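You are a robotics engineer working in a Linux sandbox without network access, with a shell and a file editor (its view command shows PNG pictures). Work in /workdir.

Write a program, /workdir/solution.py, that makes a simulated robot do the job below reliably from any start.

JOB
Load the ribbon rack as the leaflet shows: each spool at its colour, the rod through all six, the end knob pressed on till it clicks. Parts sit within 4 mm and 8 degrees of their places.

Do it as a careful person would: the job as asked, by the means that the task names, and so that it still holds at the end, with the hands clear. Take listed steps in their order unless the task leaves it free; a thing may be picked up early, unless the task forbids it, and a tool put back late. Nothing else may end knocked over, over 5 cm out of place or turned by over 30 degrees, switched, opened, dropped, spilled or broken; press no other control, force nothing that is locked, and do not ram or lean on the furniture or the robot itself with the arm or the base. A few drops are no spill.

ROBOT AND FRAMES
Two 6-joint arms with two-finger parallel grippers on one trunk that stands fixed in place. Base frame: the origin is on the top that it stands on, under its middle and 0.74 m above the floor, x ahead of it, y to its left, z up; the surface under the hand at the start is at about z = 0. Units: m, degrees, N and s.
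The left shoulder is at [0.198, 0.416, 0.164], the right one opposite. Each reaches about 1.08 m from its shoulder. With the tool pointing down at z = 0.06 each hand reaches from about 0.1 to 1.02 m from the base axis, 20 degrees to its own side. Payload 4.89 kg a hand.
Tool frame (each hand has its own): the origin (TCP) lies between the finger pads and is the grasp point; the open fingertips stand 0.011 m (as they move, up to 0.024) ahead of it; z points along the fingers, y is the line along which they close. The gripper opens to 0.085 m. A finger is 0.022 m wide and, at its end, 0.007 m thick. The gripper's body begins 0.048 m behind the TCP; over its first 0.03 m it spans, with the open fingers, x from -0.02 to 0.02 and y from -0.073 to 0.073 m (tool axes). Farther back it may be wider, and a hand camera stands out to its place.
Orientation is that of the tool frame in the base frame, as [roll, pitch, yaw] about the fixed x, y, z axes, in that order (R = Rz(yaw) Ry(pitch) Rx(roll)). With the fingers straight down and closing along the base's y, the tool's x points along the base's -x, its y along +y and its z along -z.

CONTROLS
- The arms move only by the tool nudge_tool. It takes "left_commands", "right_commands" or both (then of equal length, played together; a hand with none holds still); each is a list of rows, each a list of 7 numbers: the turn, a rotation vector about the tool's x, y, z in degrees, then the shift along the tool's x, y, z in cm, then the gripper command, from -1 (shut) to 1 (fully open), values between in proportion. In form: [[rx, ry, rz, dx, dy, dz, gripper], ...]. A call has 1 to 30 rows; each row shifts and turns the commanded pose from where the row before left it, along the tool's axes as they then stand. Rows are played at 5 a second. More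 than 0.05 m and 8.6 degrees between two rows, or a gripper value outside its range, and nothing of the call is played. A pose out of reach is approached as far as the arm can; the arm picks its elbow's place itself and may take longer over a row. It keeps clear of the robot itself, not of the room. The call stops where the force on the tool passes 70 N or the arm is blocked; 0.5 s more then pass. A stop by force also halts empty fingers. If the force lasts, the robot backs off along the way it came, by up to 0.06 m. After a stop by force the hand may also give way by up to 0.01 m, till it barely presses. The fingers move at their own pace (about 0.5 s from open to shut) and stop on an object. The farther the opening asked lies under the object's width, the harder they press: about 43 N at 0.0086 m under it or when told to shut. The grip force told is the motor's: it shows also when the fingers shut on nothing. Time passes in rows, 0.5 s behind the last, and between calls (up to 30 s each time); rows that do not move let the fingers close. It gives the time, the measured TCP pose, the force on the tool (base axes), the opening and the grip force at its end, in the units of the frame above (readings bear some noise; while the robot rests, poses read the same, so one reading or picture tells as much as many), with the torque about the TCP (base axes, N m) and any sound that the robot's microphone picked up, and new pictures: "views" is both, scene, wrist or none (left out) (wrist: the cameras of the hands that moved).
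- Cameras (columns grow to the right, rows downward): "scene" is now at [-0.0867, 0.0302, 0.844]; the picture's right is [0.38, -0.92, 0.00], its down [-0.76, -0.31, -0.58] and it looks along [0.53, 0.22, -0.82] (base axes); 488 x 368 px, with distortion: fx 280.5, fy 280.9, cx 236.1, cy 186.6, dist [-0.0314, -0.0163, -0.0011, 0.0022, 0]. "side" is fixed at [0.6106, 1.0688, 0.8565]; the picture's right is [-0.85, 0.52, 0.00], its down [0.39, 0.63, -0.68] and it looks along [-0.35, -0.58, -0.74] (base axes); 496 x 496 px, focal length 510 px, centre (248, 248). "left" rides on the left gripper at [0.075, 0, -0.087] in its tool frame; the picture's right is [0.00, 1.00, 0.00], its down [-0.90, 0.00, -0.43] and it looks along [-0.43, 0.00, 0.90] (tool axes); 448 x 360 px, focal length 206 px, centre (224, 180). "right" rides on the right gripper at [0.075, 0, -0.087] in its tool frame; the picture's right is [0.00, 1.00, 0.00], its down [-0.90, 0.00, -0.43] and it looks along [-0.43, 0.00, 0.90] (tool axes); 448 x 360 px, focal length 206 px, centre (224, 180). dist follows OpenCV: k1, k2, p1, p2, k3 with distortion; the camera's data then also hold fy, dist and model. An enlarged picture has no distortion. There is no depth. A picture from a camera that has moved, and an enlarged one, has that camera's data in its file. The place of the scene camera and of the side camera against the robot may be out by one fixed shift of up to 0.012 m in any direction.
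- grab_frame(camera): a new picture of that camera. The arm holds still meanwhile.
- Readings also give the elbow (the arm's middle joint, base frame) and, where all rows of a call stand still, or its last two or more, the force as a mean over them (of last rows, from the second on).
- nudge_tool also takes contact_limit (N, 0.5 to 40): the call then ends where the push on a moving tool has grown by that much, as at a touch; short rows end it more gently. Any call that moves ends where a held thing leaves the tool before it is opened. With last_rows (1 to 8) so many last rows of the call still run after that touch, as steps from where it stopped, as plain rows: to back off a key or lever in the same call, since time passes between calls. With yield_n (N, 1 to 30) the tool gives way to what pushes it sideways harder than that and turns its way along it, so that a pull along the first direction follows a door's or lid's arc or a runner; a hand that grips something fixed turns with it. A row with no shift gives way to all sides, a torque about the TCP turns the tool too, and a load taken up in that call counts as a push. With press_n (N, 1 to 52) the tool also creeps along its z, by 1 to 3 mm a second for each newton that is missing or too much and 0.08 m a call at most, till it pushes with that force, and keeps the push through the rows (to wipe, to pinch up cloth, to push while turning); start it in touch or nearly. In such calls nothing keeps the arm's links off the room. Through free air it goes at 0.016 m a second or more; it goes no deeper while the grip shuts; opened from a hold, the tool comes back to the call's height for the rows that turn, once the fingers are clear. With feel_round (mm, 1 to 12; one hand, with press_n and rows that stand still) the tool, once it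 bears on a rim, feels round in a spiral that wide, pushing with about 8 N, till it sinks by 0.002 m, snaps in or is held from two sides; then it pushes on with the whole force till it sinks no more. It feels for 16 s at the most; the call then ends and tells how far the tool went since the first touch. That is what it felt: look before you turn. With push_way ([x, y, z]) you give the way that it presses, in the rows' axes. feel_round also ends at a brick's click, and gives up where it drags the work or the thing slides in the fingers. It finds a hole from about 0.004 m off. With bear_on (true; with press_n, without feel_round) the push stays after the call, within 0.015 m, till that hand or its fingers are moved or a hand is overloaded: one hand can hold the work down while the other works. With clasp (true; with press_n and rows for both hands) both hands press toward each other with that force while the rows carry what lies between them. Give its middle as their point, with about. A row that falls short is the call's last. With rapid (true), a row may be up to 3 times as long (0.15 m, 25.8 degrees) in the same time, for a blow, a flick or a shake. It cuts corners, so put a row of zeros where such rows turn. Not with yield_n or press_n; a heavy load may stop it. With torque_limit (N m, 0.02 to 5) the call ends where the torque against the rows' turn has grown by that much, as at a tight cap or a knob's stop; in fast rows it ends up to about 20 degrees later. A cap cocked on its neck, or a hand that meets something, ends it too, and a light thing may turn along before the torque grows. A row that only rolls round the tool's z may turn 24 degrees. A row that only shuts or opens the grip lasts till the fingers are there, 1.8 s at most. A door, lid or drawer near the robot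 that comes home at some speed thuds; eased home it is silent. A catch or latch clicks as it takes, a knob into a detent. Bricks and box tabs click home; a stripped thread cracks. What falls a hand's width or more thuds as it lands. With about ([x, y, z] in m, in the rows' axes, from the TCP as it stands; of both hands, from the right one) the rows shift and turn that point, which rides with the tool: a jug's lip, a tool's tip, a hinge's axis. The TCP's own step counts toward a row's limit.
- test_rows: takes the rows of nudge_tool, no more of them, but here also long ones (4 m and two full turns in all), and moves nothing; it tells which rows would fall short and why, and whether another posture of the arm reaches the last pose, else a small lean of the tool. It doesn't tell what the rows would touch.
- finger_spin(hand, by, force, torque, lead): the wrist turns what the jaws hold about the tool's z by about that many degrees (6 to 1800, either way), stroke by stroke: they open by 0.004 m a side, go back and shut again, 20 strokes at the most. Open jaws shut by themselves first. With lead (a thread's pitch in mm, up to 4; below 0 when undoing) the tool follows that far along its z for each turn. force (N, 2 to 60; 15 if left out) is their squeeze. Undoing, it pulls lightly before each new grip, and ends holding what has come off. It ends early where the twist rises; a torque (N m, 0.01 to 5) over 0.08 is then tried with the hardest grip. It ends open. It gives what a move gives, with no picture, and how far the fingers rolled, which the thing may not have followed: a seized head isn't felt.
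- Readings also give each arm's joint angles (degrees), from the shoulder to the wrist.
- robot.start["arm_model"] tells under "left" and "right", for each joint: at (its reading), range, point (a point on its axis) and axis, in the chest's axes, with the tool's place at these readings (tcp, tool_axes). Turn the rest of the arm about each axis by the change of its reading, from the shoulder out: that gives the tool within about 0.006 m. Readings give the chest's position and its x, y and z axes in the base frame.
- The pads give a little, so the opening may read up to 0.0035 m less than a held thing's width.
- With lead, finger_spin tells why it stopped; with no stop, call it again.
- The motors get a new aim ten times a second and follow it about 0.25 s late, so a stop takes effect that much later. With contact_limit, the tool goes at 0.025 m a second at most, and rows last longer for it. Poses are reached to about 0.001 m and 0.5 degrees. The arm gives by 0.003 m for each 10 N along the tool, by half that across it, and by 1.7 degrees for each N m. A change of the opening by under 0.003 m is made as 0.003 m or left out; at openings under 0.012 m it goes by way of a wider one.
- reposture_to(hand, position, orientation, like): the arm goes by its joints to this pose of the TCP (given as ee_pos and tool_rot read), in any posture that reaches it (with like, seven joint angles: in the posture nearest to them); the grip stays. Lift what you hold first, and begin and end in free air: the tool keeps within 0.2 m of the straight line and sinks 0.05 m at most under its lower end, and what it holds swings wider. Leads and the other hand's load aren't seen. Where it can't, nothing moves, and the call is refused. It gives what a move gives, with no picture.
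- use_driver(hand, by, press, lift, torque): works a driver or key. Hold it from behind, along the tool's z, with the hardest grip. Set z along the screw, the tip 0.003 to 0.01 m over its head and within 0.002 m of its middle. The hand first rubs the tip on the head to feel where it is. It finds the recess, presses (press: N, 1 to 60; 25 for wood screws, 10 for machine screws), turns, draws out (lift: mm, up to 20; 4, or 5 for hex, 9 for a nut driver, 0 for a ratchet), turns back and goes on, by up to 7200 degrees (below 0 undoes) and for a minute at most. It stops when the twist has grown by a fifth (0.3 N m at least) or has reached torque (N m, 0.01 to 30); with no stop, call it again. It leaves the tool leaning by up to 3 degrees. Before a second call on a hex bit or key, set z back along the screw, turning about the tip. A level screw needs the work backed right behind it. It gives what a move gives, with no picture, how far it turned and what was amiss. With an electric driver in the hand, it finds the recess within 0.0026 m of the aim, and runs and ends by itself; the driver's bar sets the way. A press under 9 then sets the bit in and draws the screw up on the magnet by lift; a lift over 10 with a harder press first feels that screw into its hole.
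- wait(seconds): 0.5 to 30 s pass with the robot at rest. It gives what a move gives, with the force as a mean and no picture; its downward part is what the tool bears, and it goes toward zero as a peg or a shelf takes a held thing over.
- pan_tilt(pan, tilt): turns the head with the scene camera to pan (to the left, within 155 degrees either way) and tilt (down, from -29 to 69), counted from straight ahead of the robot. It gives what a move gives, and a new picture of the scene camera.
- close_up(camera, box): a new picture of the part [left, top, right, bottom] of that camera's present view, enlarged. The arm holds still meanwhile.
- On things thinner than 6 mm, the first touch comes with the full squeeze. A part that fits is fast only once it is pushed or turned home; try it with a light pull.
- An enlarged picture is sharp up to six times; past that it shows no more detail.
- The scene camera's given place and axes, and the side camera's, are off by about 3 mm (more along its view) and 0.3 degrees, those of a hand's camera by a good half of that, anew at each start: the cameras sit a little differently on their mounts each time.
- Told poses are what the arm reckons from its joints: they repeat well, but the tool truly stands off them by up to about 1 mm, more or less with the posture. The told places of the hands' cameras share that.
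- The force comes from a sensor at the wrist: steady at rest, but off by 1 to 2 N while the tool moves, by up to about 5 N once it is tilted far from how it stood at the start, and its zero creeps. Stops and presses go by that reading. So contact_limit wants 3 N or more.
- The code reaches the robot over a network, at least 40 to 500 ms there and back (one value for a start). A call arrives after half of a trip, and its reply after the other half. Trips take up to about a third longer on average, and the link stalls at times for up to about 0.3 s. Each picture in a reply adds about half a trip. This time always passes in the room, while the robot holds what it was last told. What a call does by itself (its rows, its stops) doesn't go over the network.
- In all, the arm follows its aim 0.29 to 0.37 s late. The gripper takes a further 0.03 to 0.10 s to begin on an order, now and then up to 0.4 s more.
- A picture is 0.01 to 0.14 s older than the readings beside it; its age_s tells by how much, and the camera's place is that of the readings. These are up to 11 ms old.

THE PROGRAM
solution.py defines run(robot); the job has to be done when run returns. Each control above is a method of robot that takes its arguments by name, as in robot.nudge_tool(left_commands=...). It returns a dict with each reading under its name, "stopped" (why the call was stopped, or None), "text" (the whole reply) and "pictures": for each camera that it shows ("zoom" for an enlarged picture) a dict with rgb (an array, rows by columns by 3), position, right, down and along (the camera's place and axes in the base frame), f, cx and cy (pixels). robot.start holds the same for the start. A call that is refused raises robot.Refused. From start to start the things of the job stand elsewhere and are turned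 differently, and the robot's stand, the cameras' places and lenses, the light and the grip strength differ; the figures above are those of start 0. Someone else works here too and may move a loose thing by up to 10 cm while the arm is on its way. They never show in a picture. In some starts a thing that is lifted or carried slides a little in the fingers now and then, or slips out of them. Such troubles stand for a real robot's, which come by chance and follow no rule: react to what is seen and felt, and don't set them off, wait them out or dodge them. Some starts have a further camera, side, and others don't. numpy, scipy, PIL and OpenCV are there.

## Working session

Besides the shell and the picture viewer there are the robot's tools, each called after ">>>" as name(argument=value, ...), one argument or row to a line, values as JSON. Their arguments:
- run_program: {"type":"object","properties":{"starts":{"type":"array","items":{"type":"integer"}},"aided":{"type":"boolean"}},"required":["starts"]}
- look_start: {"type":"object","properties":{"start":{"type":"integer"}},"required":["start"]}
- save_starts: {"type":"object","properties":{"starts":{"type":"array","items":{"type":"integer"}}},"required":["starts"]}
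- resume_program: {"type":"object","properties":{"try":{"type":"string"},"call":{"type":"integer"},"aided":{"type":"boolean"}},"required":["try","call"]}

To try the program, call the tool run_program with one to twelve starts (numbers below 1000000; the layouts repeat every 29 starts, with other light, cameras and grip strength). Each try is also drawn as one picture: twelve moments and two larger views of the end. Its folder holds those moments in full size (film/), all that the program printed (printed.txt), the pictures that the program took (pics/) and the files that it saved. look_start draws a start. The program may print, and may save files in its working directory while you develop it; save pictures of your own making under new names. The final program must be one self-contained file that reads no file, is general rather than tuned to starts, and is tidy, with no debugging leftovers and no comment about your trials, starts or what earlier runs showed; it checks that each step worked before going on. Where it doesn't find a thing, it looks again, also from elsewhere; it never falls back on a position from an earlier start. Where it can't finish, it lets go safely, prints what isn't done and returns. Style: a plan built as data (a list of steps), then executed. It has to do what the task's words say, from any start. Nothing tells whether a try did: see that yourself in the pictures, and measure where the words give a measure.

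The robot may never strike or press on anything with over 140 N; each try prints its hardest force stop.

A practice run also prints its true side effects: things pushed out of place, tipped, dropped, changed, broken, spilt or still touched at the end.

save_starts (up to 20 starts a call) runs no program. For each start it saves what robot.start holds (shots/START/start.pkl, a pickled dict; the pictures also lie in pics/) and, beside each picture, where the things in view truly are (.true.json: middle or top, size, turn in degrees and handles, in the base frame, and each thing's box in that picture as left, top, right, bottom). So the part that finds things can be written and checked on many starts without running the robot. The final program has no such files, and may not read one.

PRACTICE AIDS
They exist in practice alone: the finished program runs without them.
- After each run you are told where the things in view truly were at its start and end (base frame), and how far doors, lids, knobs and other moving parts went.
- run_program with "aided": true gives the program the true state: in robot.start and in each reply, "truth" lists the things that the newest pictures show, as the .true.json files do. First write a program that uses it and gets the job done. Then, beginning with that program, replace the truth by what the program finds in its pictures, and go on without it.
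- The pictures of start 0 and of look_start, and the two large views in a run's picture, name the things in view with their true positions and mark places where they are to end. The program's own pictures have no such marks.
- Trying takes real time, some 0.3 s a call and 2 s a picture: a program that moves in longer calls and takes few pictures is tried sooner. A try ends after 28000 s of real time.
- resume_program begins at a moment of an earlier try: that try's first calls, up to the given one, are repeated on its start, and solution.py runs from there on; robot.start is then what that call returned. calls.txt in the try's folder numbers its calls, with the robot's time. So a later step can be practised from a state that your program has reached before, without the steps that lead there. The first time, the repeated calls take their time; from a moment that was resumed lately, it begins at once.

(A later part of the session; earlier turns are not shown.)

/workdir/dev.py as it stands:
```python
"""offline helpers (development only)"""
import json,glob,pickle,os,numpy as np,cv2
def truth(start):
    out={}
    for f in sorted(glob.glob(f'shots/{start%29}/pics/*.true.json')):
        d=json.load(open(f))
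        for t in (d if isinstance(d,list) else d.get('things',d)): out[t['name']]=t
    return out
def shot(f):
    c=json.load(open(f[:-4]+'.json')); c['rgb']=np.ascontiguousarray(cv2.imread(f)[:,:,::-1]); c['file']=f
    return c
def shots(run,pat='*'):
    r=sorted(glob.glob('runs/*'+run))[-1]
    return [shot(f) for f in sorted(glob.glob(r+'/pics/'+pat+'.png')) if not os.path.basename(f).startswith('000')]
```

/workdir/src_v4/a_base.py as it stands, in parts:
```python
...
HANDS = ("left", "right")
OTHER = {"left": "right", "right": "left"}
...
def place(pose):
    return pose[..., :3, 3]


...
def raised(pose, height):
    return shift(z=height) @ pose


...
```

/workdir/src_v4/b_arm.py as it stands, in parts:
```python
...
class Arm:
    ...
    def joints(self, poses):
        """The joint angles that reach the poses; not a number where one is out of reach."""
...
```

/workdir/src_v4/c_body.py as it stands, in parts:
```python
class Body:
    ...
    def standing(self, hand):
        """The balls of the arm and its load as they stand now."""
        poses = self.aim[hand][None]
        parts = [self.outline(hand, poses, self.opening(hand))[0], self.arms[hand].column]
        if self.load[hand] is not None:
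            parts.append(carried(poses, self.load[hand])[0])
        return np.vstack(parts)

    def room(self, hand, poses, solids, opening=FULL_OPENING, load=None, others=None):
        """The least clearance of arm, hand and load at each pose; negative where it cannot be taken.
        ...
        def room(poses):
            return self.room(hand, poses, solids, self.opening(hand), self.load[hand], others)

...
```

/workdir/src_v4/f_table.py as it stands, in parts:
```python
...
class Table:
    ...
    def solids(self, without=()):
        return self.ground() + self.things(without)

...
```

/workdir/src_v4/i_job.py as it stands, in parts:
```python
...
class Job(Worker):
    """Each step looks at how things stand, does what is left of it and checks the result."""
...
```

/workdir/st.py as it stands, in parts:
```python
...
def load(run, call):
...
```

View /workdir/v/ends028.png

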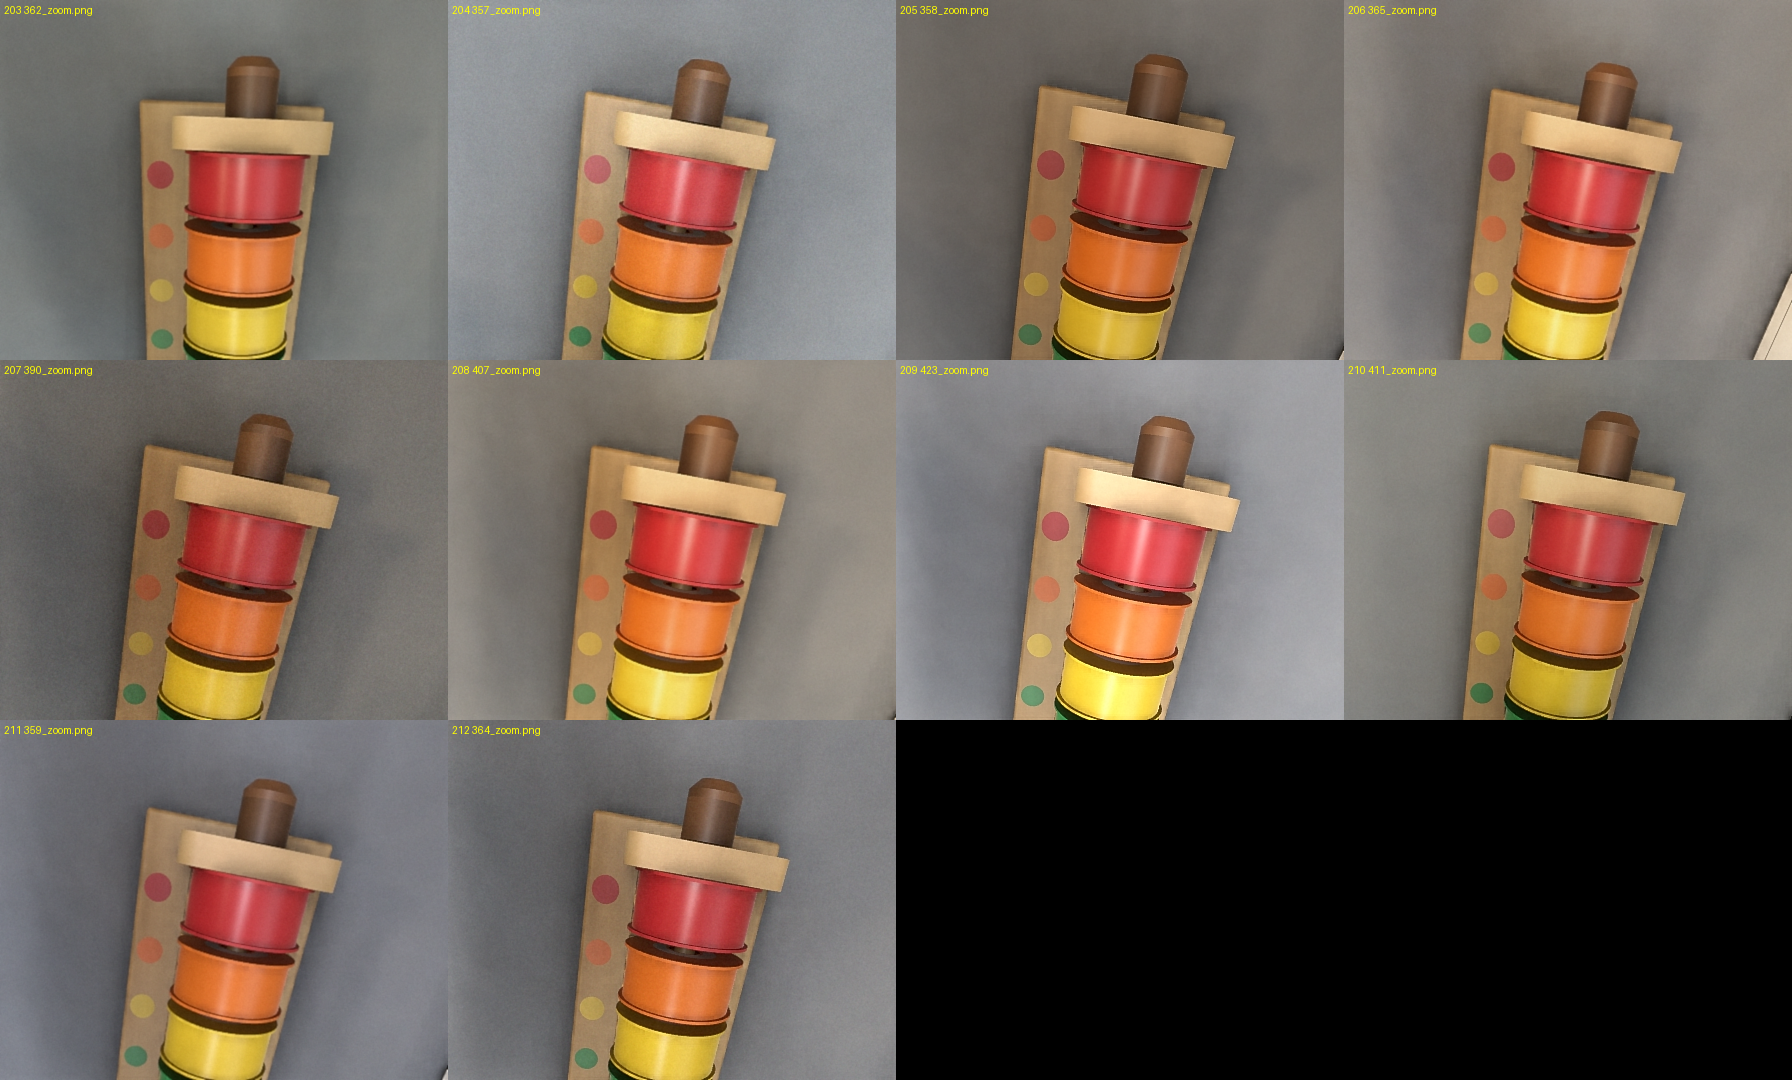

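>>> run_program(
  starts=[213,214,215,216,217,218,219,220,221,222],
)

```text
start 213: the program ran to its end; ended at 40 s after 28 calls; force stops 0; side effects: none; picture: runs/029_start213/film.png
truly, at the start (base frame, m): ribbon rack middle [0.31, 0.396, 0.04], turned -9.0 degrees; red ribbon spool middle [0.252, -0.005, 0.022], turned -126.0 degrees; orange ribbon spool middle [0.332, 0.556, 0.022], turned -75.0 degrees; yellow ribbon spool middle [0.205, 0.209, 0.022], turned -59.0 degrees; green ribbon spool middle [0.263, 0.671, 0.022], turned 83.0 degrees; blue ribbon spool middle [0.419, 0.643, 0.022], turned -159.0 degrees; purple ribbon spool middle [0.236, 0.561, 0.022], turned -48.0 degrees; spool rod middle [0.438, 0.122, 0.03], turned -180.0 degrees; rod end knob middle [0.437, 0.523, 0.02], turned -142.0 degrees; rod rest middle [0.437, 0.124, 0.02], turned -90.0 degrees; liner box middle [0.317, 1.05, 0.02], turned -2.0 degrees; carton leaflet middle [0.516, 1.14, 0.133], turned -90.0 degrees; polishing cloth middle [0.285, -0.185, 0.019], its own corners [[0.326, -0.287, 0.002], [0.292, -0.167, 0.001], [0.291, -0.086, 0.001], [0.172, -0.256, 0.001]], 35% lying open; ribbon rack leaflet middle [0.611, 0.324, 0.142], turned -90.0 degrees; washing soda box middle [0.317, 0.965, 0.018], turned 3.0 degrees; grey work board middle [0.452, 0.324, 0.005], turned -90.0 degrees
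truly, at the end (base frame, m): ribbon rack middle [0.31, 0.396, 0.04], turned -9.0 degrees; red ribbon spool middle [0.252, -0.005, 0.022], turned -126.0 degrees; orange ribbon spool middle [0.332, 0.556, 0.022], turned -75.0 degrees; yellow ribbon spool middle [0.205, 0.209, 0.022], turned -59.0 degrees; green ribbon spool middle [0.263, 0.671, 0.022], turned 83.0 degrees; blue ribbon spool middle [0.419, 0.643, 0.022], turned -159.0 degrees; purple ribbon spool middle [0.236, 0.561, 0.022], turned -48.0 degrees; spool rod middle [0.438, 0.122, 0.03], turned -180.0 degrees; rod end knob middle [0.437, 0.523, 0.02], turned -142.0 degrees; rod rest middle [0.437, 0.124, 0.02], turned -90.0 degrees; liner box middle [0.317, 1.05, 0.02], turned -2.0 degrees; carton leaflet middle [0.516, 1.14, 0.133], turned -90.0 degrees; washing soda box middle [0.317, 0.965, 0.018], turned 3.0 degrees; polishing cloth middle [0.285, -0.185, 0.019], its own corners [[0.326, -0.287, 0.002], [0.292, -0.167, 0.001], [0.291, -0.086, 0.001], [0.172, -0.256, 0.001]], 35% lying open; ribbon rack leaflet middle [0.611, 0.324, 0.142], turned -90.0 degrees
Could not find the board: the left arm cannot get out of the way.
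Could not take the hands clear: the left arm cannot get out of the way.
Could not take the hands clear: the left arm cannot get out of the way.
Could not take the hands clear: the left arm cannot get out of the way.
Could not take the hands clear: the left arm cannot get out of the way.
Could not take the hands clear: the left arm cannot get out of the way.
Could not take the hands clear: the left arm cannot get out of the way.
Could not take the hands clear: the left arm cannot get out of the way.
Could not take the hands clear: the left arm cannot get out of the way.
Could not take the hands clear: the left arm cannot get out of the way.
Not done: the red spool is not in its slot; the orange spool is not in its slot; the yellow spool is not in its slot; the green spool is not in its slot; the blue spool is not in its slot; the purple spool is not in its slot; the rod is not through; the knob has not clicked onto the rod.

start 214: the program ran to its end; ended at 606 s after 354 calls; force stops 0; side effects: none; picture: runs/029_start214/film.png
truly, at the start (base frame, m): ribbon rack middle [0.388, 0.373, 0.04], turned 28.0 degrees; red ribbon spool middle [0.202, -0.004, 0.02], turned -28.0 degrees; orange ribbon spool middle [0.363, 0.538, 0.022], turned 140.0 degrees; yellow ribbon spool middle [0.231, 0.119, 0.022], turned 33.0 degrees; green ribbon spool middle [0.292, 0.66, 0.022], turned -90.0 degrees; blue ribbon spool middle [0.409, 0.698, 0.022], turned 20.0 degrees; purple ribbon spool middle [0.206, 0.633, 0.021], turned -94.0 degrees; spool rod middle [0.458, 0.138, 0.03], turned 180.0 degrees; rod end knob middle [0.449, 0.5, 0.02], turned -122.0 degrees; storage label middle [0.267, 0.825, 0.075], turned -90.0 degrees; label feeder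 middle [0.293, 0.825, 0.038], turned -90.0 degrees; washing soda box middle [0.317, 0.965, 0.018], turned 3.0 degrees; liner box middle [0.317, 1.05, 0.02], turned -2.0 degrees; rod rest middle [0.457, 0.14, 0.02], turned -90.0 degrees; carton leaflet middle [0.516, 1.14, 0.133], turned -90.0 degrees; polishing cloth middle [0.285, -0.185, 0.019], its own corners [[0.326, -0.287, 0.002], [0.292, -0.167, 0.001], [0.291, -0.086, 0.001], [0.172, -0.256, 0.001]], 35% lying open
truly, at the end (base frame, m): ribbon rack middle [0.363, 0.345, 0.04], turned -90.0 degrees; red ribbon spool middle [0.369, 0.426, 0.051], turned 0.0 degrees; orange ribbon spool middle [0.369, 0.393, 0.051], turned -180.0 degrees; yellow ribbon spool middle [0.369, 0.362, 0.051], turned -180.0 degrees; green ribbon spool middle [0.37, 0.328, 0.051], turned -180.0 degrees; blue ribbon spool middle [0.37, 0.296, 0.051], turned 0.0 degrees; purple ribbon spool middle [0.37, 0.264, 0.051], turned -180.0 degrees; spool rod middle [0.37, 0.341, 0.053], turned -180.0 degrees; rod end knob middle [0.369, 0.463, 0.053], turned 0.0 degrees; ribbon rack leaflet middle [0.631, 0.34, 0.142], turned -90.0 degrees; grey work board middle [0.472, 0.34, 0.005], turned -90.0 degrees; polishing cloth middle [0.285, -0.185, 0.019], its own corners [[0.326, -0.287, 0.002], [0.292, -0.167, 0.001], [0.291, -0.086, 0.001], [0.172, -0.256, 0.001]], 35% lying open; rod rest middle [0.457, 0.14, 0.02], turned -90.0 degrees
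Could not put the yellow spool at its dot: the yellow spool has slipped out of the fingers.
The rack is loaded and the knob has clicked.

start 215: the program ran to its end; ended at 570 s after 299 calls; force stops 0; side effects: none; picture: runs/029_start215/film.png
truly, at the start (base frame, m): ribbon rack middle [0.346, 0.36, 0.04], turned -90.0 degrees; red ribbon spool middle [0.313, -0.033, 0.022], turned -104.0 degrees; orange ribbon spool middle [0.39, 0.612, 0.022], turned -176.0 degrees; yellow ribbon spool middle [0.247, 0.1, 0.022], turned -155.0 degrees; green ribbon spool middle [0.3, 0.702, 0.022], turned -175.0 degrees; blue ribbon spool middle [0.398, 0.729, 0.022], turned -87.0 degrees; purple ribbon spool middle [0.278, 0.604, 0.022], turned -116.0 degrees; spool rod middle [0.458, 0.138, 0.03], turned 180.0 degrees; rod end knob middle [0.481, 0.529, 0.02], turned 43.0 degrees; rod rest middle [0.457, 0.14, 0.02], turned -90.0 degrees; grey work board middle [0.472, 0.34, 0.005], turned -90.0 degrees; ribbon rack leaflet middle [0.631, 0.34, 0.142], turned -90.0 degrees; storage label middle [0.267, 0.825, 0.075], turned -90.0 degrees; polishing cloth middle [0.285, -0.185, 0.019], its own corners [[0.326, -0.287, 0.002], [0.292, -0.167, 0.001], [0.291, -0.086, 0.001], [0.172, -0.256, 0.001]], 35% lying open; label feeder middle [0.293, 0.825, 0.038], turned -90.0 degrees
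truly, at the end (base frame, m): ribbon rack middle [0.346, 0.366, 0.04], turned -90.0 degrees; red ribbon spool middle [0.352, 0.446, 0.051], turned -180.0 degrees; orange ribbon spool middle [0.352, 0.414, 0.051], turned -180.0 degrees; yellow ribbon spool middle [0.352, 0.382, 0.051], turned 0.0 degrees; green ribbon spool middle [0.352, 0.351, 0.051], turned -180.0 degrees; blue ribbon spool middle [0.352, 0.319, 0.051], turned -180.0 degrees; purple ribbon spool middle [0.352, 0.285, 0.051], turned -180.0 degrees; spool rod middle [0.352, 0.361, 0.053], turned -180.0 degrees; rod end knob middle [0.352, 0.484, 0.053], turned -180.0 degrees; ribbon rack leaflet middle [0.631, 0.34, 0.142], turned -90.0 degrees; grey work board middle [0.472, 0.34, 0.005], turned -90.0 degrees; polishing cloth middle [0.285, -0.185, 0.019], its own corners [[0.326, -0.287, 0.002], [0.292, -0.167, 0.001], [0.291, -0.086, 0.001], [0.172, -0.256, 0.001]], 35% lying open; rod rest middle [0.457, 0.14, 0.02], turned -90.0 degrees
The rack is loaded and the knob has clicked.

start 216: the program ran to its end; ended at 650 s after 322 calls; force stops 0; side effects: none; picture: runs/029_start216/film.png
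truly, at the start (base frame, m): ribbon rack middle [0.388, 0.419, 0.04], turned 29.0 degrees; red ribbon spool middle [0.307, -0.006, 0.022], turned -146.0 degrees; orange ribbon spool middle [0.382, 0.56, 0.022], turned -90.0 degrees; yellow ribbon spool middle [0.321, 0.083, 0.022], turned -115.0 degrees; green ribbon spool middle [0.204, 0.638, 0.02], turned -123.0 degrees; blue ribbon spool middle [0.385, 0.692, 0.022], turned 71.0 degrees; purple ribbon spool middle [0.292, 0.56, 0.022], turned -90.0 degrees; spool rod middle [0.458, 0.138, 0.03], turned 180.0 degrees; rod end knob middle [0.491, 0.571, 0.02], turned 90.0 degrees; storage label middle [0.267, 0.825, 0.075], turned -90.0 degrees; label feeder middle [0.293, 0.825, 0.038], turned -90.0 degrees; rod rest middle [0.457, 0.14, 0.02], turned -90.0 degrees; washing soda box middle [0.317, 0.965, 0.018], turned 3.0 degrees; liner box middle [0.317, 1.05, 0.02], turned -2.0 degrees; ribbon rack leaflet middle [0.631, 0.34, 0.142], turned -90.0 degrees; polishing cloth middle [0.285, -0.185, 0.019], its own corners [[0.326, -0.287, 0.002], [0.292, -0.167, 0.001], [0.291, -0.086, 0.001], [0.172, -0.256, 0.001]], 35% lying open
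truly, at the end (base frame, m): ribbon rack middle [0.358, 0.358, 0.04], turned -90.0 degrees; red ribbon spool middle [0.364, 0.438, 0.051], turned -180.0 degrees; orange ribbon spool middle [0.364, 0.406, 0.051], turned 0.0 degrees; yellow ribbon spool middle [0.364, 0.374, 0.051], turned 0.0 degrees; green ribbon spool middle [0.364, 0.342, 0.051], turned -180.0 degrees; blue ribbon spool middle [0.364, 0.31, 0.051], turned 0.0 degrees; purple ribbon spool middle [0.364, 0.278, 0.051], turned -180.0 degrees; spool rod middle [0.364, 0.353, 0.053], turned -180.0 degrees; rod end knob middle [0.364, 0.475, 0.053], turned -180.0 degrees; ribbon rack leaflet middle [0.631, 0.34, 0.142], turned -90.0 degrees; grey work board middle [0.472, 0.34, 0.005], turned -90.0 degrees; polishing cloth middle [0.285, -0.185, 0.019], its own corners [[0.326, -0.287, 0.002], [0.292, -0.167, 0.001], [0.291, -0.086, 0.001], [0.172, -0.256, 0.001]], 35% lying open; rod rest middle [0.457, 0.14, 0.02], turned -90.0 degrees
The rack is loaded and the knob has clicked.

start 217: the program ran to its end; ended at 730 s after 348 calls; force stops 0; side effects: none; picture: runs/029_start217/film.png
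truly, at the start (base frame, m): ribbon rack middle [0.35, 0.373, 0.04], turned 160.0 degrees; red ribbon spool middle [0.227, 0.028, 0.022], turned -4.0 degrees; orange ribbon spool middle [0.388, 0.509, 0.022], turned 72.0 degrees; yellow ribbon spool middle [0.313, 0.078, 0.022], turned 116.0 degrees; green ribbon spool middle [0.22, 0.653, 0.022], turned -55.0 degrees; blue ribbon spool middle [0.403, 0.699, 0.022], turned -122.0 degrees; purple ribbon spool middle [0.285, 0.56, 0.022], turned 167.0 degrees; spool rod middle [0.45, 0.109, 0.03], turned -180.0 degrees; rod end knob middle [0.449, 0.58, 0.02], turned -105.0 degrees; storage label middle [0.267, 0.825, 0.075], turned -90.0 degrees; label feeder middle [0.293, 0.825, 0.038], turned -90.0 degrees; washing soda box middle [0.317, 0.965, 0.018], turned 3.0 degrees; liner box middle [0.317, 1.05, 0.02], turned -2.0 degrees; rod rest middle [0.45, 0.111, 0.02], turned -90.0 degrees; carton leaflet middle [0.516, 1.14, 0.133], turned -90.0 degrees; polishing cloth middle [0.285, -0.185, 0.019], its own corners [[0.326, -0.287, 0.002], [0.292, -0.167, 0.001], [0.291, -0.086, 0.001], [0.172, -0.256, 0.001]], 35% lying open
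truly, at the end (base frame, m): ribbon rack middle [0.37, 0.299, 0.04], turned -102.0 degrees; red ribbon spool middle [0.392, 0.377, 0.051], turned -11.0 degrees; orange ribbon spool middle [0.385, 0.346, 0.051], turned 169.0 degrees; yellow ribbon spool middle [0.379, 0.315, 0.051], turned 169.0 degrees; green ribbon spool middle [0.373, 0.283, 0.051], turned -11.0 degrees; blue ribbon spool middle [0.366, 0.252, 0.051], turned 169.0 degrees; purple ribbon spool middle [0.36, 0.221, 0.051], turned -11.0 degrees; spool rod middle [0.375, 0.294, 0.053], turned 169.0 degrees; rod end knob middle [0.399, 0.414, 0.053], turned 169.0 degrees; ribbon rack leaflet middle [0.622, 0.312, 0.142], turned -90.0 degrees; grey work board middle [0.464, 0.311, 0.005], turned -90.0 degrees; rod rest middle [0.45, 0.111, 0.02], turned -90.0 degrees; polishing cloth middle [0.285, -0.185, 0.019], its own corners [[0.326, -0.287, 0.002], [0.292, -0.167, 0.001], [0.291, -0.086, 0.001], [0.172, -0.256, 0.001]], 35% lying open
Could not put the green spool at its dot: the left hand was stopped on its way: stopped in row 24 (left hand): the held thing left the tool; the commanded pose is now the measured one.
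The rack is loaded and the knob has clicked.

start 218: the program ran to its end; ended at 734 s after 394 calls; force stops 0; side effects: none; picture: runs/029_start218/film.png
truly, at the start (base frame, m): ribbon rack middle [0.363, 0.376, 0.04], turned 149.0 degrees; red ribbon spool middle [0.239, -0.014, 0.022], turned 124.0 degrees; orange ribbon spool middle [0.385, 0.528, 0.022], turned 157.0 degrees; yellow ribbon spool middle [0.195, 0.183, 0.019], turned 105.0 degrees; green ribbon spool middle [0.26, 0.646, 0.022], turned -95.0 degrees; blue ribbon spool middle [0.426, 0.717, 0.022], turned 92.0 degrees; purple ribbon spool middle [0.284, 0.561, 0.022], turned -90.0 degrees; spool rod middle [0.453, 0.139, 0.03], turned -180.0 degrees; rod end knob middle [0.447, 0.523, 0.02], turned 175.0 degrees; storage label middle [0.267, 0.825, 0.075], turned -90.0 degrees; label feeder middle [0.293, 0.825, 0.038], turned -90.0 degrees; washing soda box middle [0.317, 0.965, 0.018], turned 3.0 degrees; liner box middle [0.317, 1.05, 0.02], turned -2.0 degrees; carton leaflet middle [0.516, 1.14, 0.133], turned -90.0 degrees; rod rest middle [0.452, 0.142, 0.02], turned -90.0 degrees; polishing cloth middle [0.285, -0.185, 0.019], its own corners [[0.326, -0.287, 0.002], [0.292, -0.167, 0.001], [0.291, -0.086, 0.001], [0.172, -0.256, 0.001]], 35% lying open
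truly, at the end (base frame, m): ribbon rack middle [0.374, 0.331, 0.04], turned -102.0 degrees; red ribbon spool middle [0.396, 0.41, 0.051], turned 168.0 degrees; orange ribbon spool middle [0.39, 0.378, 0.051], turned 168.0 degrees; yellow ribbon spool middle [0.383, 0.347, 0.051], turned 168.0 degrees; green ribbon spool middle [0.377, 0.316, 0.051], turned -12.0 degrees; blue ribbon spool middle [0.37, 0.284, 0.051], turned -12.0 degrees; purple ribbon spool middle [0.364, 0.253, 0.051], turned -12.0 degrees; spool rod middle [0.379, 0.326, 0.053], turned 168.0 degrees; rod end knob middle [0.403, 0.446, 0.053], turned -12.0 degrees; ribbon rack leaflet middle [0.625, 0.343, 0.142], turned -90.0 degrees; grey work board middle [0.466, 0.342, 0.005], turned -90.0 degrees; polishing cloth middle [0.285, -0.185, 0.019], its own corners [[0.326, -0.287, 0.002], [0.292, -0.167, 0.001], [0.291, -0.086, 0.001], [0.172, -0.256, 0.001]], 35% lying open; rod rest middle [0.453, 0.142, 0.02], turned -89.0 degrees
Could not put the red spool at its dot: the red spool has slipped out of the fingers.
Could not put the purple spool at its dot: the purple spool has slipped out of the fingers.
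Could not put the blue spool at its dot: the blue spool is not where it was.
The rack is loaded and the knob has clicked.

start 219: the program ran to its end; ended at 646 s after 326 calls; force stops 0; side effects: none; picture: runs/029_start219/film.png
truly, at the start (base frame, m): ribbon rack middle [0.375, 0.352, 0.04], turned -20.0 degrees; red ribbon spool middle [0.198, -0.011, 0.022], turned 8.0 degrees; orange ribbon spool middle [0.371, 0.483, 0.022], turned -164.0 degrees; yellow ribbon spool middle [0.174, 0.167, 0.019], turned -62.0 degrees; green ribbon spool middle [0.22, 0.649, 0.022], turned -108.0 degrees; blue ribbon spool middle [0.343, 0.657, 0.022], turned 146.0 degrees; purple ribbon spool middle [0.274, 0.512, 0.022], turned -96.0 degrees; spool rod middle [0.437, 0.125, 0.03], turned 179.0 degrees; rod end knob middle [0.469, 0.545, 0.02], turned 95.0 degrees; rod rest middle [0.436, 0.128, 0.02], turned -91.0 degrees; storage label middle [0.267, 0.825, 0.075], turned -90.0 degrees; label feeder middle [0.293, 0.825, 0.038], turned -90.0 degrees; washing soda box middle [0.317, 0.965, 0.018], turned 3.0 degrees; ribbon rack leaflet middle [0.614, 0.324, 0.142], turned -91.0 degrees; liner box middle [0.317, 1.05, 0.02], turned -2.0 degrees; grey work board middle [0.455, 0.328, 0.005], turned -91.0 degrees
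truly, at the end (base frame, m): ribbon rack middle [0.362, 0.305, 0.04], turned -104.0 degrees; red ribbon spool middle [0.387, 0.382, 0.051], turned -14.0 degrees; orange ribbon spool middle [0.379, 0.35, 0.051], turned 166.0 degrees; yellow ribbon spool middle [0.372, 0.319, 0.051], turned -14.0 degrees; green ribbon spool middle [0.364, 0.289, 0.051], turned 166.0 degrees; blue ribbon spool middle [0.357, 0.258, 0.051], turned -14.0 degrees; purple ribbon spool middle [0.349, 0.226, 0.051], turned 166.0 degrees; spool rod middle [0.367, 0.299, 0.053], turned 166.0 degrees; rod end knob middle [0.396, 0.418, 0.053], turned 166.0 degrees; ribbon rack leaflet middle [0.614, 0.324, 0.142], turned -91.0 degrees; grey work board middle [0.455, 0.328, 0.005], turned -91.0 degrees; polishing cloth middle [0.285, -0.185, 0.019], its own corners [[0.326, -0.287, 0.002], [0.292, -0.167, 0.001], [0.291, -0.086, 0.001], [0.172, -0.256, 0.001]], 35% lying open; rod rest middle [0.436, 0.128, 0.02], turned -91.0 degrees
The rack is loaded and the knob has clicked.

start 220: the program ran to its end; ended at 570 s after 315 calls; force stops 0; side effects: none; picture: runs/029_start220/film.png
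truly, at the start (base frame, m): ribbon rack middle [0.393, 0.373, 0.04], turned 167.0 degrees; red ribbon spool middle [0.306, -0.032, 0.022], turned -141.0 degrees; orange ribbon spool middle [0.426, 0.581, 0.022], turned 22.0 degrees; yellow ribbon spool middle [0.213, 0.167, 0.022], turned -124.0 degrees; green ribbon spool middle [0.263, 0.638, 0.022], turned -93.0 degrees; blue ribbon spool middle [0.372, 0.7, 0.022], turned -29.0 degrees; purple ribbon spool middle [0.269, 0.546, 0.022], turned 52.0 degrees; spool rod middle [0.458, 0.138, 0.03], turned 180.0 degrees; rod end knob middle [0.449, 0.468, 0.02], turned -94.0 degrees; storage label middle [0.267, 0.825, 0.075], turned -90.0 degrees; label feeder middle [0.293, 0.825, 0.038], turned -90.0 degrees; washing soda box middle [0.317, 0.965, 0.018], turned 3.0 degrees; liner box middle [0.317, 1.05, 0.02], turned -2.0 degrees; rod rest middle [0.457, 0.14, 0.02], turned -90.0 degrees; carton leaflet middle [0.516, 1.14, 0.133], turned -90.0 degrees; polishing cloth middle [0.285, -0.185, 0.019], its own corners [[0.326, -0.287, 0.002], [0.292, -0.167, 0.001], [0.291, -0.086, 0.001], [0.172, -0.256, 0.001]], 35% lying open
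truly, at the end (base frame, m): ribbon rack middle [0.352, 0.344, 0.04], turned -90.0 degrees; red ribbon spool middle [0.358, 0.425, 0.051], turned 180.0 degrees; orange ribbon spool middle [0.358, 0.393, 0.051], turned 0.0 degrees; yellow ribbon spool middle [0.358, 0.36, 0.051], turned 0.0 degrees; green ribbon spool middle [0.358, 0.329, 0.051], turned 180.0 degrees; blue ribbon spool middle [0.358, 0.296, 0.051], turned 0.0 degrees; purple ribbon spool middle [0.358, 0.264, 0.051], turned 0.0 degrees; spool rod middle [0.358, 0.34, 0.053], turned 180.0 degrees; rod end knob middle [0.359, 0.463, 0.053], turned 180.0 degrees; ribbon rack leaflet middle [0.631, 0.34, 0.142], turned -90.0 degrees; grey work board middle [0.472, 0.34, 0.005], turned -90.0 degrees; polishing cloth middle [0.285, -0.185, 0.019], its own corners [[0.326, -0.287, 0.002], [0.292, -0.167, 0.001], [0.291, -0.086, 0.001], [0.172, -0.256, 0.001]], 35% lying open; rod rest middle [0.457, 0.14, 0.02], turned -90.0 degrees
The rack is loaded and the knob has clicked.

start 221: the program ran to its end; ended at 612 s after 324 calls; force stops 0; side effects: none; picture: runs/029_start221/film.png
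truly, at the start (base frame, m): ribbon rack middle [0.276, 0.374, 0.04], turned 2.0 degrees; red ribbon spool middle [0.208, 0.017, 0.022], turned -111.0 degrees; orange ribbon spool middle [0.372, 0.472, 0.022], turned 85.0 degrees; yellow ribbon spool middle [0.21, 0.222, 0.022], turned -48.0 degrees; green ribbon spool middle [0.217, 0.653, 0.022], turned -87.0 degrees; blue ribbon spool middle [0.33, 0.68, 0.022], turned -51.0 degrees; purple ribbon spool middle [0.226, 0.471, 0.022], turned 104.0 degrees; spool rod middle [0.407, 0.139, 0.03], turned -177.0 degrees; rod end knob middle [0.383, 0.598, 0.02], turned 12.0 degrees; rod rest middle [0.406, 0.141, 0.02], turned -87.0 degrees; ribbon rack leaflet middle [0.57, 0.349, 0.142], turned -87.0 degrees; grey work board middle [0.412, 0.342, 0.005], turned -87.0 degrees; polishing cloth middle [0.285, -0.185, 0.019], its own corners [[0.326, -0.287, 0.002], [0.292, -0.167, 0.001], [0.291, -0.086, 0.001], [0.172, -0.256, 0.001]], 35% lying open; storage label middle [0.267, 0.825, 0.075], turned -90.0 degrees; label feeder middle [0.293, 0.825, 0.038], turned -90.0 degrees
truly, at the end (base frame, m): ribbon rack middle [0.335, 0.311, 0.04], turned -100.0 degrees; red ribbon spool middle [0.354, 0.389, 0.051], turned -10.0 degrees; orange ribbon spool middle [0.349, 0.357, 0.051], turned 171.0 degrees; yellow ribbon spool middle [0.344, 0.326, 0.051], turned 170.0 degrees; green ribbon spool middle [0.338, 0.295, 0.051], turned 171.0 degrees; blue ribbon spool middle [0.333, 0.263, 0.051], turned 171.0 degrees; purple ribbon spool middle [0.327, 0.231, 0.051], turned -9.0 degrees; spool rod middle [0.34, 0.305, 0.053], turned 170.0 degrees; rod end knob middle [0.36, 0.426, 0.053], turned 170.0 degrees;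 ribbon rack leaflet middle [0.57, 0.349, 0.142], turned -87.0 degrees; grey work board middle [0.412, 0.342, 0.005], turned -87.0 degrees; rod rest middle [0.406, 0.141, 0.02], turned -87.0 degrees; polishing cloth middle [0.285, -0.185, 0.019], its own corners [[0.326, -0.287, 0.002], [0.292, -0.167, 0.001], [0.291, -0.086, 0.001], [0.172, -0.256, 0.001]], 35% lying open
The rack is loaded and the knob has clicked.

start 222: the program ran to its end; ended at 629 s after 302 calls; force stops 0; side effects: none; picture: runs/029_start222/film.png
truly, at the start (base frame, m): ribbon rack middle [0.352, 0.339, 0.04], turned -104.0 degrees; red ribbon spool middle [0.337, -0.033, 0.022], turned 85.0 degrees; orange ribbon spool middle [0.384, 0.53, 0.022], turned 68.0 degrees; yellow ribbon spool middle [0.199, 0.105, 0.019], turned -128.0 degrees; green ribbon spool middle [0.196, 0.655, 0.019], turned -68.0 degrees; blue ribbon spool middle [0.363, 0.61, 0.022], turned 6.0 degrees; purple ribbon spool middle [0.292, 0.56, 0.022], turned -90.0 degrees; spool rod middle [0.458, 0.138, 0.03], turned 180.0 degrees; rod end knob middle [0.446, 0.519, 0.02], turned 178.0 degrees; storage label middle [0.267, 0.825, 0.075], turned -90.0 degrees; label feeder middle [0.293, 0.825, 0.038], turned -90.0 degrees; washing soda box middle [0.317, 0.965, 0.018], turned 3.0 degrees; rod rest middle [0.457, 0.14, 0.02], turned -90.0 degrees; liner box middle [0.317, 1.05, 0.02], turned -2.0 degrees; carton leaflet middle [0.516, 1.14, 0.133], turned -90.0 degrees; polishing cloth middle [0.285, -0.185, 0.019], its own corners [[0.326, -0.287, 0.002], [0.292, -0.167, 0.001], [0.291, -0.086, 0.001], [0.172, -0.256, 0.001]], 35% lying open
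truly, at the end (base frame, m): ribbon rack middle [0.353, 0.342, 0.04], turned -104.0 degrees; red ribbon spool middle [0.378, 0.419, 0.051], turned -14.0 degrees; orange ribbon spool middle [0.37, 0.388, 0.051], turned -14.0 degrees; yellow ribbon spool middle [0.363, 0.357, 0.051], turned -14.0 degrees; green ribbon spool middle [0.355, 0.326, 0.051], turned 166.0 degrees; blue ribbon spool middle [0.347, 0.295, 0.051], turned 166.0 degrees; purple ribbon spool middle [0.34, 0.264, 0.051], turned 166.0 degrees; spool rod middle [0.358, 0.337, 0.053], turned 166.0 degrees; rod end knob middle [0.387, 0.456, 0.053], turned -14.0 degrees; ribbon rack leaflet middle [0.631, 0.34, 0.142], turned -90.0 degrees; grey work board middle [0.472, 0.34, 0.005], turned -90.0 degrees; polishing cloth middle [0.285, -0.185, 0.019], its own corners [[0.326, -0.287, 0.002], [0.292, -0.167, 0.001], [0.291, -0.086, 0.001], [0.172, -0.256, 0.001]], 35% lying open; rod rest middle [0.458, 0.14, 0.02], turned -90.0 degrees
The rack is loaded and the knob has clicked.
```

View /workdir/runs/029_start213/film.png

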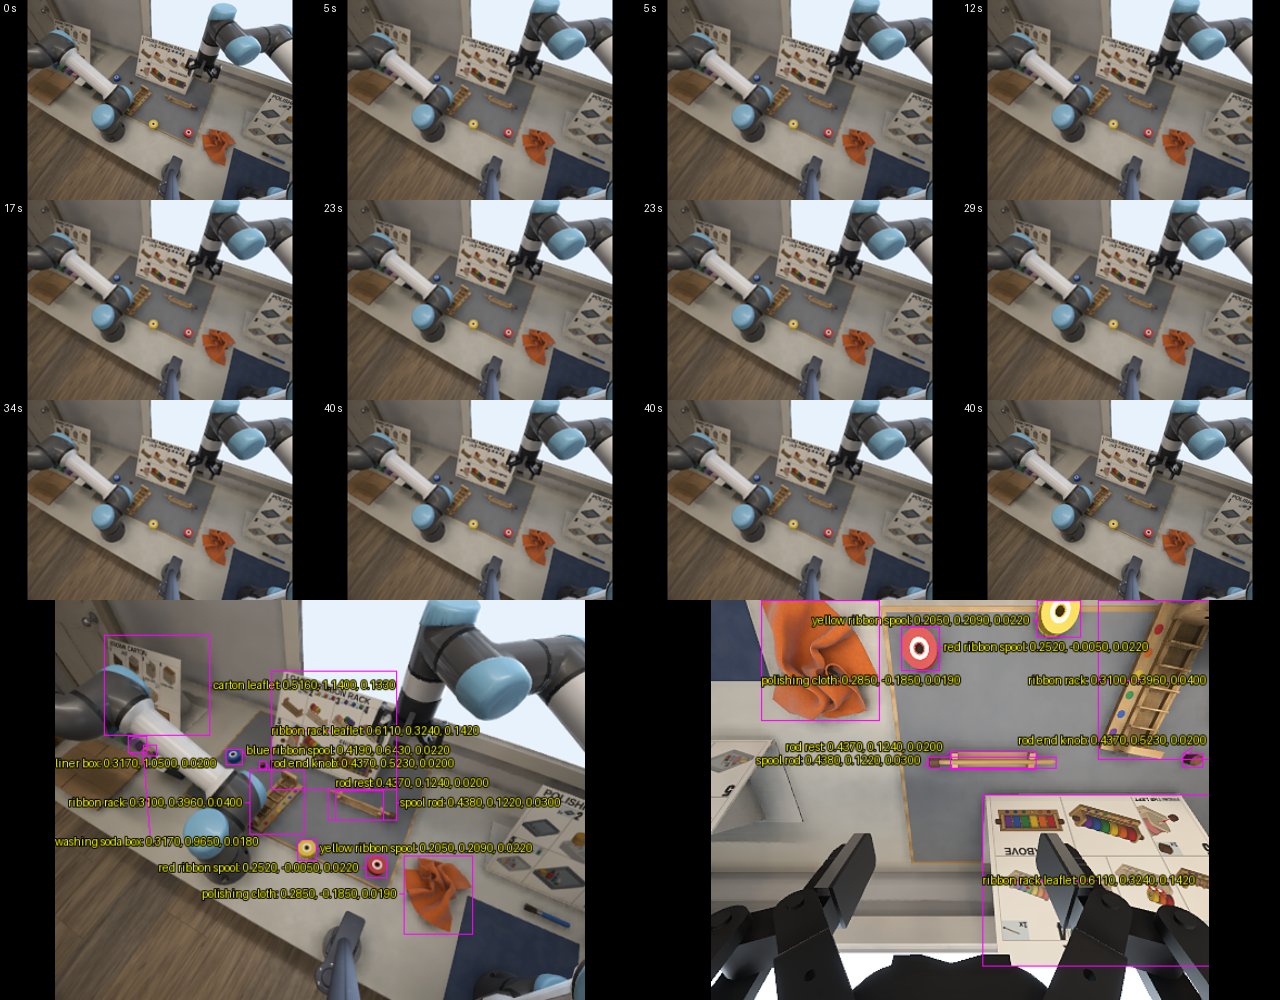

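>>> save_starts(
  starts=[213],
)

```text
shots/213: start.pkl, pics/000_scene.true.json, pics/000_right.true.json, pics/000_left.true.json, pics/000_side.true.json
```

```bash
cd /workdir && cat runs/029_start213/calls.txt | head -8; ls shots | tr '\n' ' '; cat st.py devwrap.py
```

```text
1 1.0 s nudge_tool
2 3.2 s wait
3 4.3 s nudge_tool
4 5.4 s nudge_tool
5 7.5 s wait
6 8.7 s nudge_tool
7 9.8 s nudge_tool
8 11.8 s wait
0 1 10 11 12 13 14 15 16 17 18 19 2 20 21 213 22 23 24 25 26 27 28 3 4 5 6 7 8 9 """load a saved state offline: from st import *; job = load('014_start35', 258)"""
import glob, pickle, numpy as np
src = "".join(open(f).read() for f in sorted(glob.glob('/workdir/src/*.py')))
exec(compile(src, "solution_src", "exec"), globals())
from dev import shot, shots, truth
np.set_printoptions(precision=4, suppress=True, linewidth=160)
def load(run, call):
    st = pickle.load(open(f'/workdir/runs/{run}/state_{call:03d}.pkl', 'rb'))
    class Fake: pass
    fake = Fake(); fake.start = dict(st["start"], pictures={h: dict(p, rgb=np.zeros((360, 448, 3))) for h, p in st["pics"].items()})
    job = Job(fake); b = job.body
    b.asked, b.aim = st["asked"], st["aim"]
    b.reading = dict(b.reading)
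    for h in HANDS:
        b.reading[h + "_ee_pos"] = place(b.aim[h]); b.reading[h + "_tool_rot"] = Rotation.from_matrix(b.aim[h][:3, :3]).as_euler("xyz", degrees=True)
        b.reading[h + "_grip_width"] = WIDTH[st["held"][h][0]] if st["held"][h] else b.asked[h]
        if st["held"][h]: b.hold(h, *st["held"][h])
    job.table.__dict__.update(st["table"]); job.eyes.mount = st["mount"]; job.taken_at = st["taken_at"]; job.way_out = st["way_out"]
    return job


# ======== development logging (not part of the final file)
import time as _time, traceback as _tb
_LOG = []
def _log(*a):
    with open("log.txt", "a") as f: print(*a, file=f)
def _pp(p):
    return "None" if p is None else f"{np.round(place(p) * 1000, 1).tolist()} z{np.round(axis(p), 3).tolist()} yaw {yaw_of(p):.1f}"
_N = [0]; _TRUTH = {}
_call = Body.call
def _logged_call(self, control, **k):
    _N[0] += 1
    r = _call(self, control, **k)
    for t in r.get("truth") or []:
        if isinstance(t, dict): _TRUTH[t["name"]] = t
    hs = [h for h in HANDS if h + "_commands" in k]
    opts = {a: b for a, b in k.items() if not a.endswith("_commands")}
    txt = " ".join(f"{h} x{len(k[h + '_commands'])} at {np.round(place(self.pose(h)) * 1000, 1).tolist()} miss {np.round((place(self.pose(h)) - place(self.aim[h])) * 1000, 1).tolist()} {np.linalg.norm(rotation_between(self.pose(h), self.aim[h])):.2f}deg F {np.round(self.force(h), 1).tolist()} w {self.opening(h) * 1000:.1f}" for h in hs)
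    extra = [l for l in r["text"].split("\n") if any(w in l.lower() for w in ("sound", "click", "thud", "heard", "short"))]
    _log(f"  #{_N[0]} t={r.get('clock')} {'' if control == 'nudge_tool' else control} {str(opts).replace('contact_limit', 'cl') if opts else ''} {txt} {('STOP ' + ('touch' if 'changed by as much' in r['stopped'] else r['stopped'])) if r.get('stopped') else ''} {extra or ''}")
    return r
Body.call = _logged_call
_fit = fit
_DEPTH = [0]
def fit(pictures, shapes, guess, *a, **k):
    r = _fit(pictures, shapes, guess, *a, **k)
    if not _DEPTH[0]:
        _log(f"    fit {_pp(r[0])} moved {np.round((place(r[0]) - place(guess)) * 1000, 1).tolist()} found {[round(float(v), 2) for v in r[1]] if len(r[1]) < 9 else round(float(np.mean(r[1])), 2)}" + (f" mount {np.round(place(r[2]) * 1000, 2).tolist()} {np.round(rotation_between(np.eye(4), r[2]), 2).tolist()}" if "mount_freedom" in k else ""))
    return r
_locate = Worker.locate
def _logged_locate(self, name, pictures, area):
    _DEPTH[0] += 1
    try: r = _locate(self, name, pictures, area)
    finally: _DEPTH[0] -= 1
    t = _TRUTH.get({"rack": "ribbon rack", "rod": "spool rod", "knob": "rod end knob"}.get(name, name + " ribbon spool"))
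    e = ""
    if t and r is not None:
        c = r @ {"rack": shift(0, -0.0055, 0.031), "rod": shift(z=-ROD_LENGTH / 2)}.get(name, np.eye(4))
        e = f"ERR {np.round((place(c) - t['centre']) * 1000, 1).tolist()} true yaw {t['yaw']} tilt {t['tilt']}"
    _log(f"    locate {name}: {_pp(r)} {e}")
    return r
Worker.locate = _logged_locate
_tinit = Trouble.__init__
def _logged_trouble(self, *a):
    _log("!! TROUBLE", *a); _tinit(self, *a)
Trouble.__init__ = _logged_trouble
import pickle as _pickle, base64 as _b64, zlib as _zlib
def _save(job, what):
    b = job.body
    st = dict(what=what, table=job.table.__dict__, mount=job.eyes.mount, asked=b.asked, held=b.held, taken_at=job.taken_at, way_out=job.way_out, checked=job.eyes.checked, clicked=b.clicked, offsets=job.eyes.offsets, aim=b.aim, n=_N[0],
              start={k: v for k, v in _START[0].items() if k not in ("truth", "pictures", "text")},
              pics={h: {k: v for k, v in _START[0]["pictures"][h].items() if k != "rgb"} for h in HANDS})
    with open(f"state_{_N[0]:03d}.pkl", "wb") as f: _pickle.dump(st, f)
_START = [None]; _RESUME = None
_jinit = Job.__init__
def _job_init(self, robot):
    if _RESUME is None:
        _START[0] = robot.start
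        return _jinit(self, robot)
    st = _pickle.loads(_zlib.decompress(_b64.b64decode(_RESUME)))
    class Fake: pass
    fake = Fake(); fake.start = _START[0] = dict(st["start"], pictures={h: dict(p, rgb=np.zeros((360, 448, 3))) for h, p in st["pics"].items()})
    _jinit(self, fake)
    b = self.body; b.robot = robot; b.asked, b.aim = st["asked"], st["aim"]
    self.table.__dict__.update(st["table"]); self.eyes.mount = st["mount"]; _N[0] = st["n"]
    for h, v in st["held"].items():
        if v: b.hold(h, *v)
    self.taken_at, self.way_out, self.eyes.checked = st["taken_at"], st["way_out"], st["checked"]; b.clicked = st.get("clicked", False); self.eyes.offsets = st.get("offsets", self.eyes.offsets)
    b.call("wait", seconds=0.5)
    _SKIP[0] = st["what"]
Job.__init__ = _job_init
def _wrap_step(what, step):
    def f(job, *a):
        if _SKIP[0] not in (None, what): return
        _SKIP[0] = None
        _log(f"== {what} (call {_N[0]}, cpu {_time.process_time():.0f})"); _JOB[0] = job
        _save(job, what)
        return step(job, *a)
    return f
_JOB = [None]
_SKIP = [None]
PLAN = [Step(w, _wrap_step(w, s), a) for w, s, a in PLAN]
RETREAT = [Step(w, _wrap_step(w, s), a) for w, s, a in RETREAT]
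```

```bash
cd /workdir && cat > /tmp/t1.py <<'EOF'
from st import *
class Fake: pass
for s in sorted(map(int, [p.split('/')[-1] for p in glob.glob('shots/*')])):
    f=Fake(); f.start=pickle.load(open(f'shots/{s}/start.pkl','rb'))
    job=Job(f); b=job.body
    out=[]
    for h in HANDS:
        a=b.aim[h]; up=raised(a,max(0,0.4-a[2,3]))
        out.append(f"{h[0]} {np.round(place(a),2)} J{np.round(f.start[h+'_joint angles']).astype(int)} up{np.round(b.arms[h].joints(up)).astype(int)} room {b.room(h,up,job.table.solids(),others=b.standing(OTHER[h]))[0]:.3f}")
    print(s,' | '.join(out))
EOF
PYTHONPATH=. python3 /tmp/t1.py 2>&1 | sed 's/  */ /g'
```

```text
Traceback (most recent call last):
 File "/tmp/t1.py", line 1, in <module>
 from st import *
 File "/workdir/st.py", line 4, in <module>
 exec(compile(src, "solution_src", "exec"), globals())
 ~~~~^^^^^^^^^^^^^^^^^^^^^^^^^^^^^^^^^^^^^^^^^^^^^^^^^
 File "solution_src", line 14, in <module>
 for h in HANDS:
 ^^^^^^
ModuleNotFoundError: No module named 'cv2'
```

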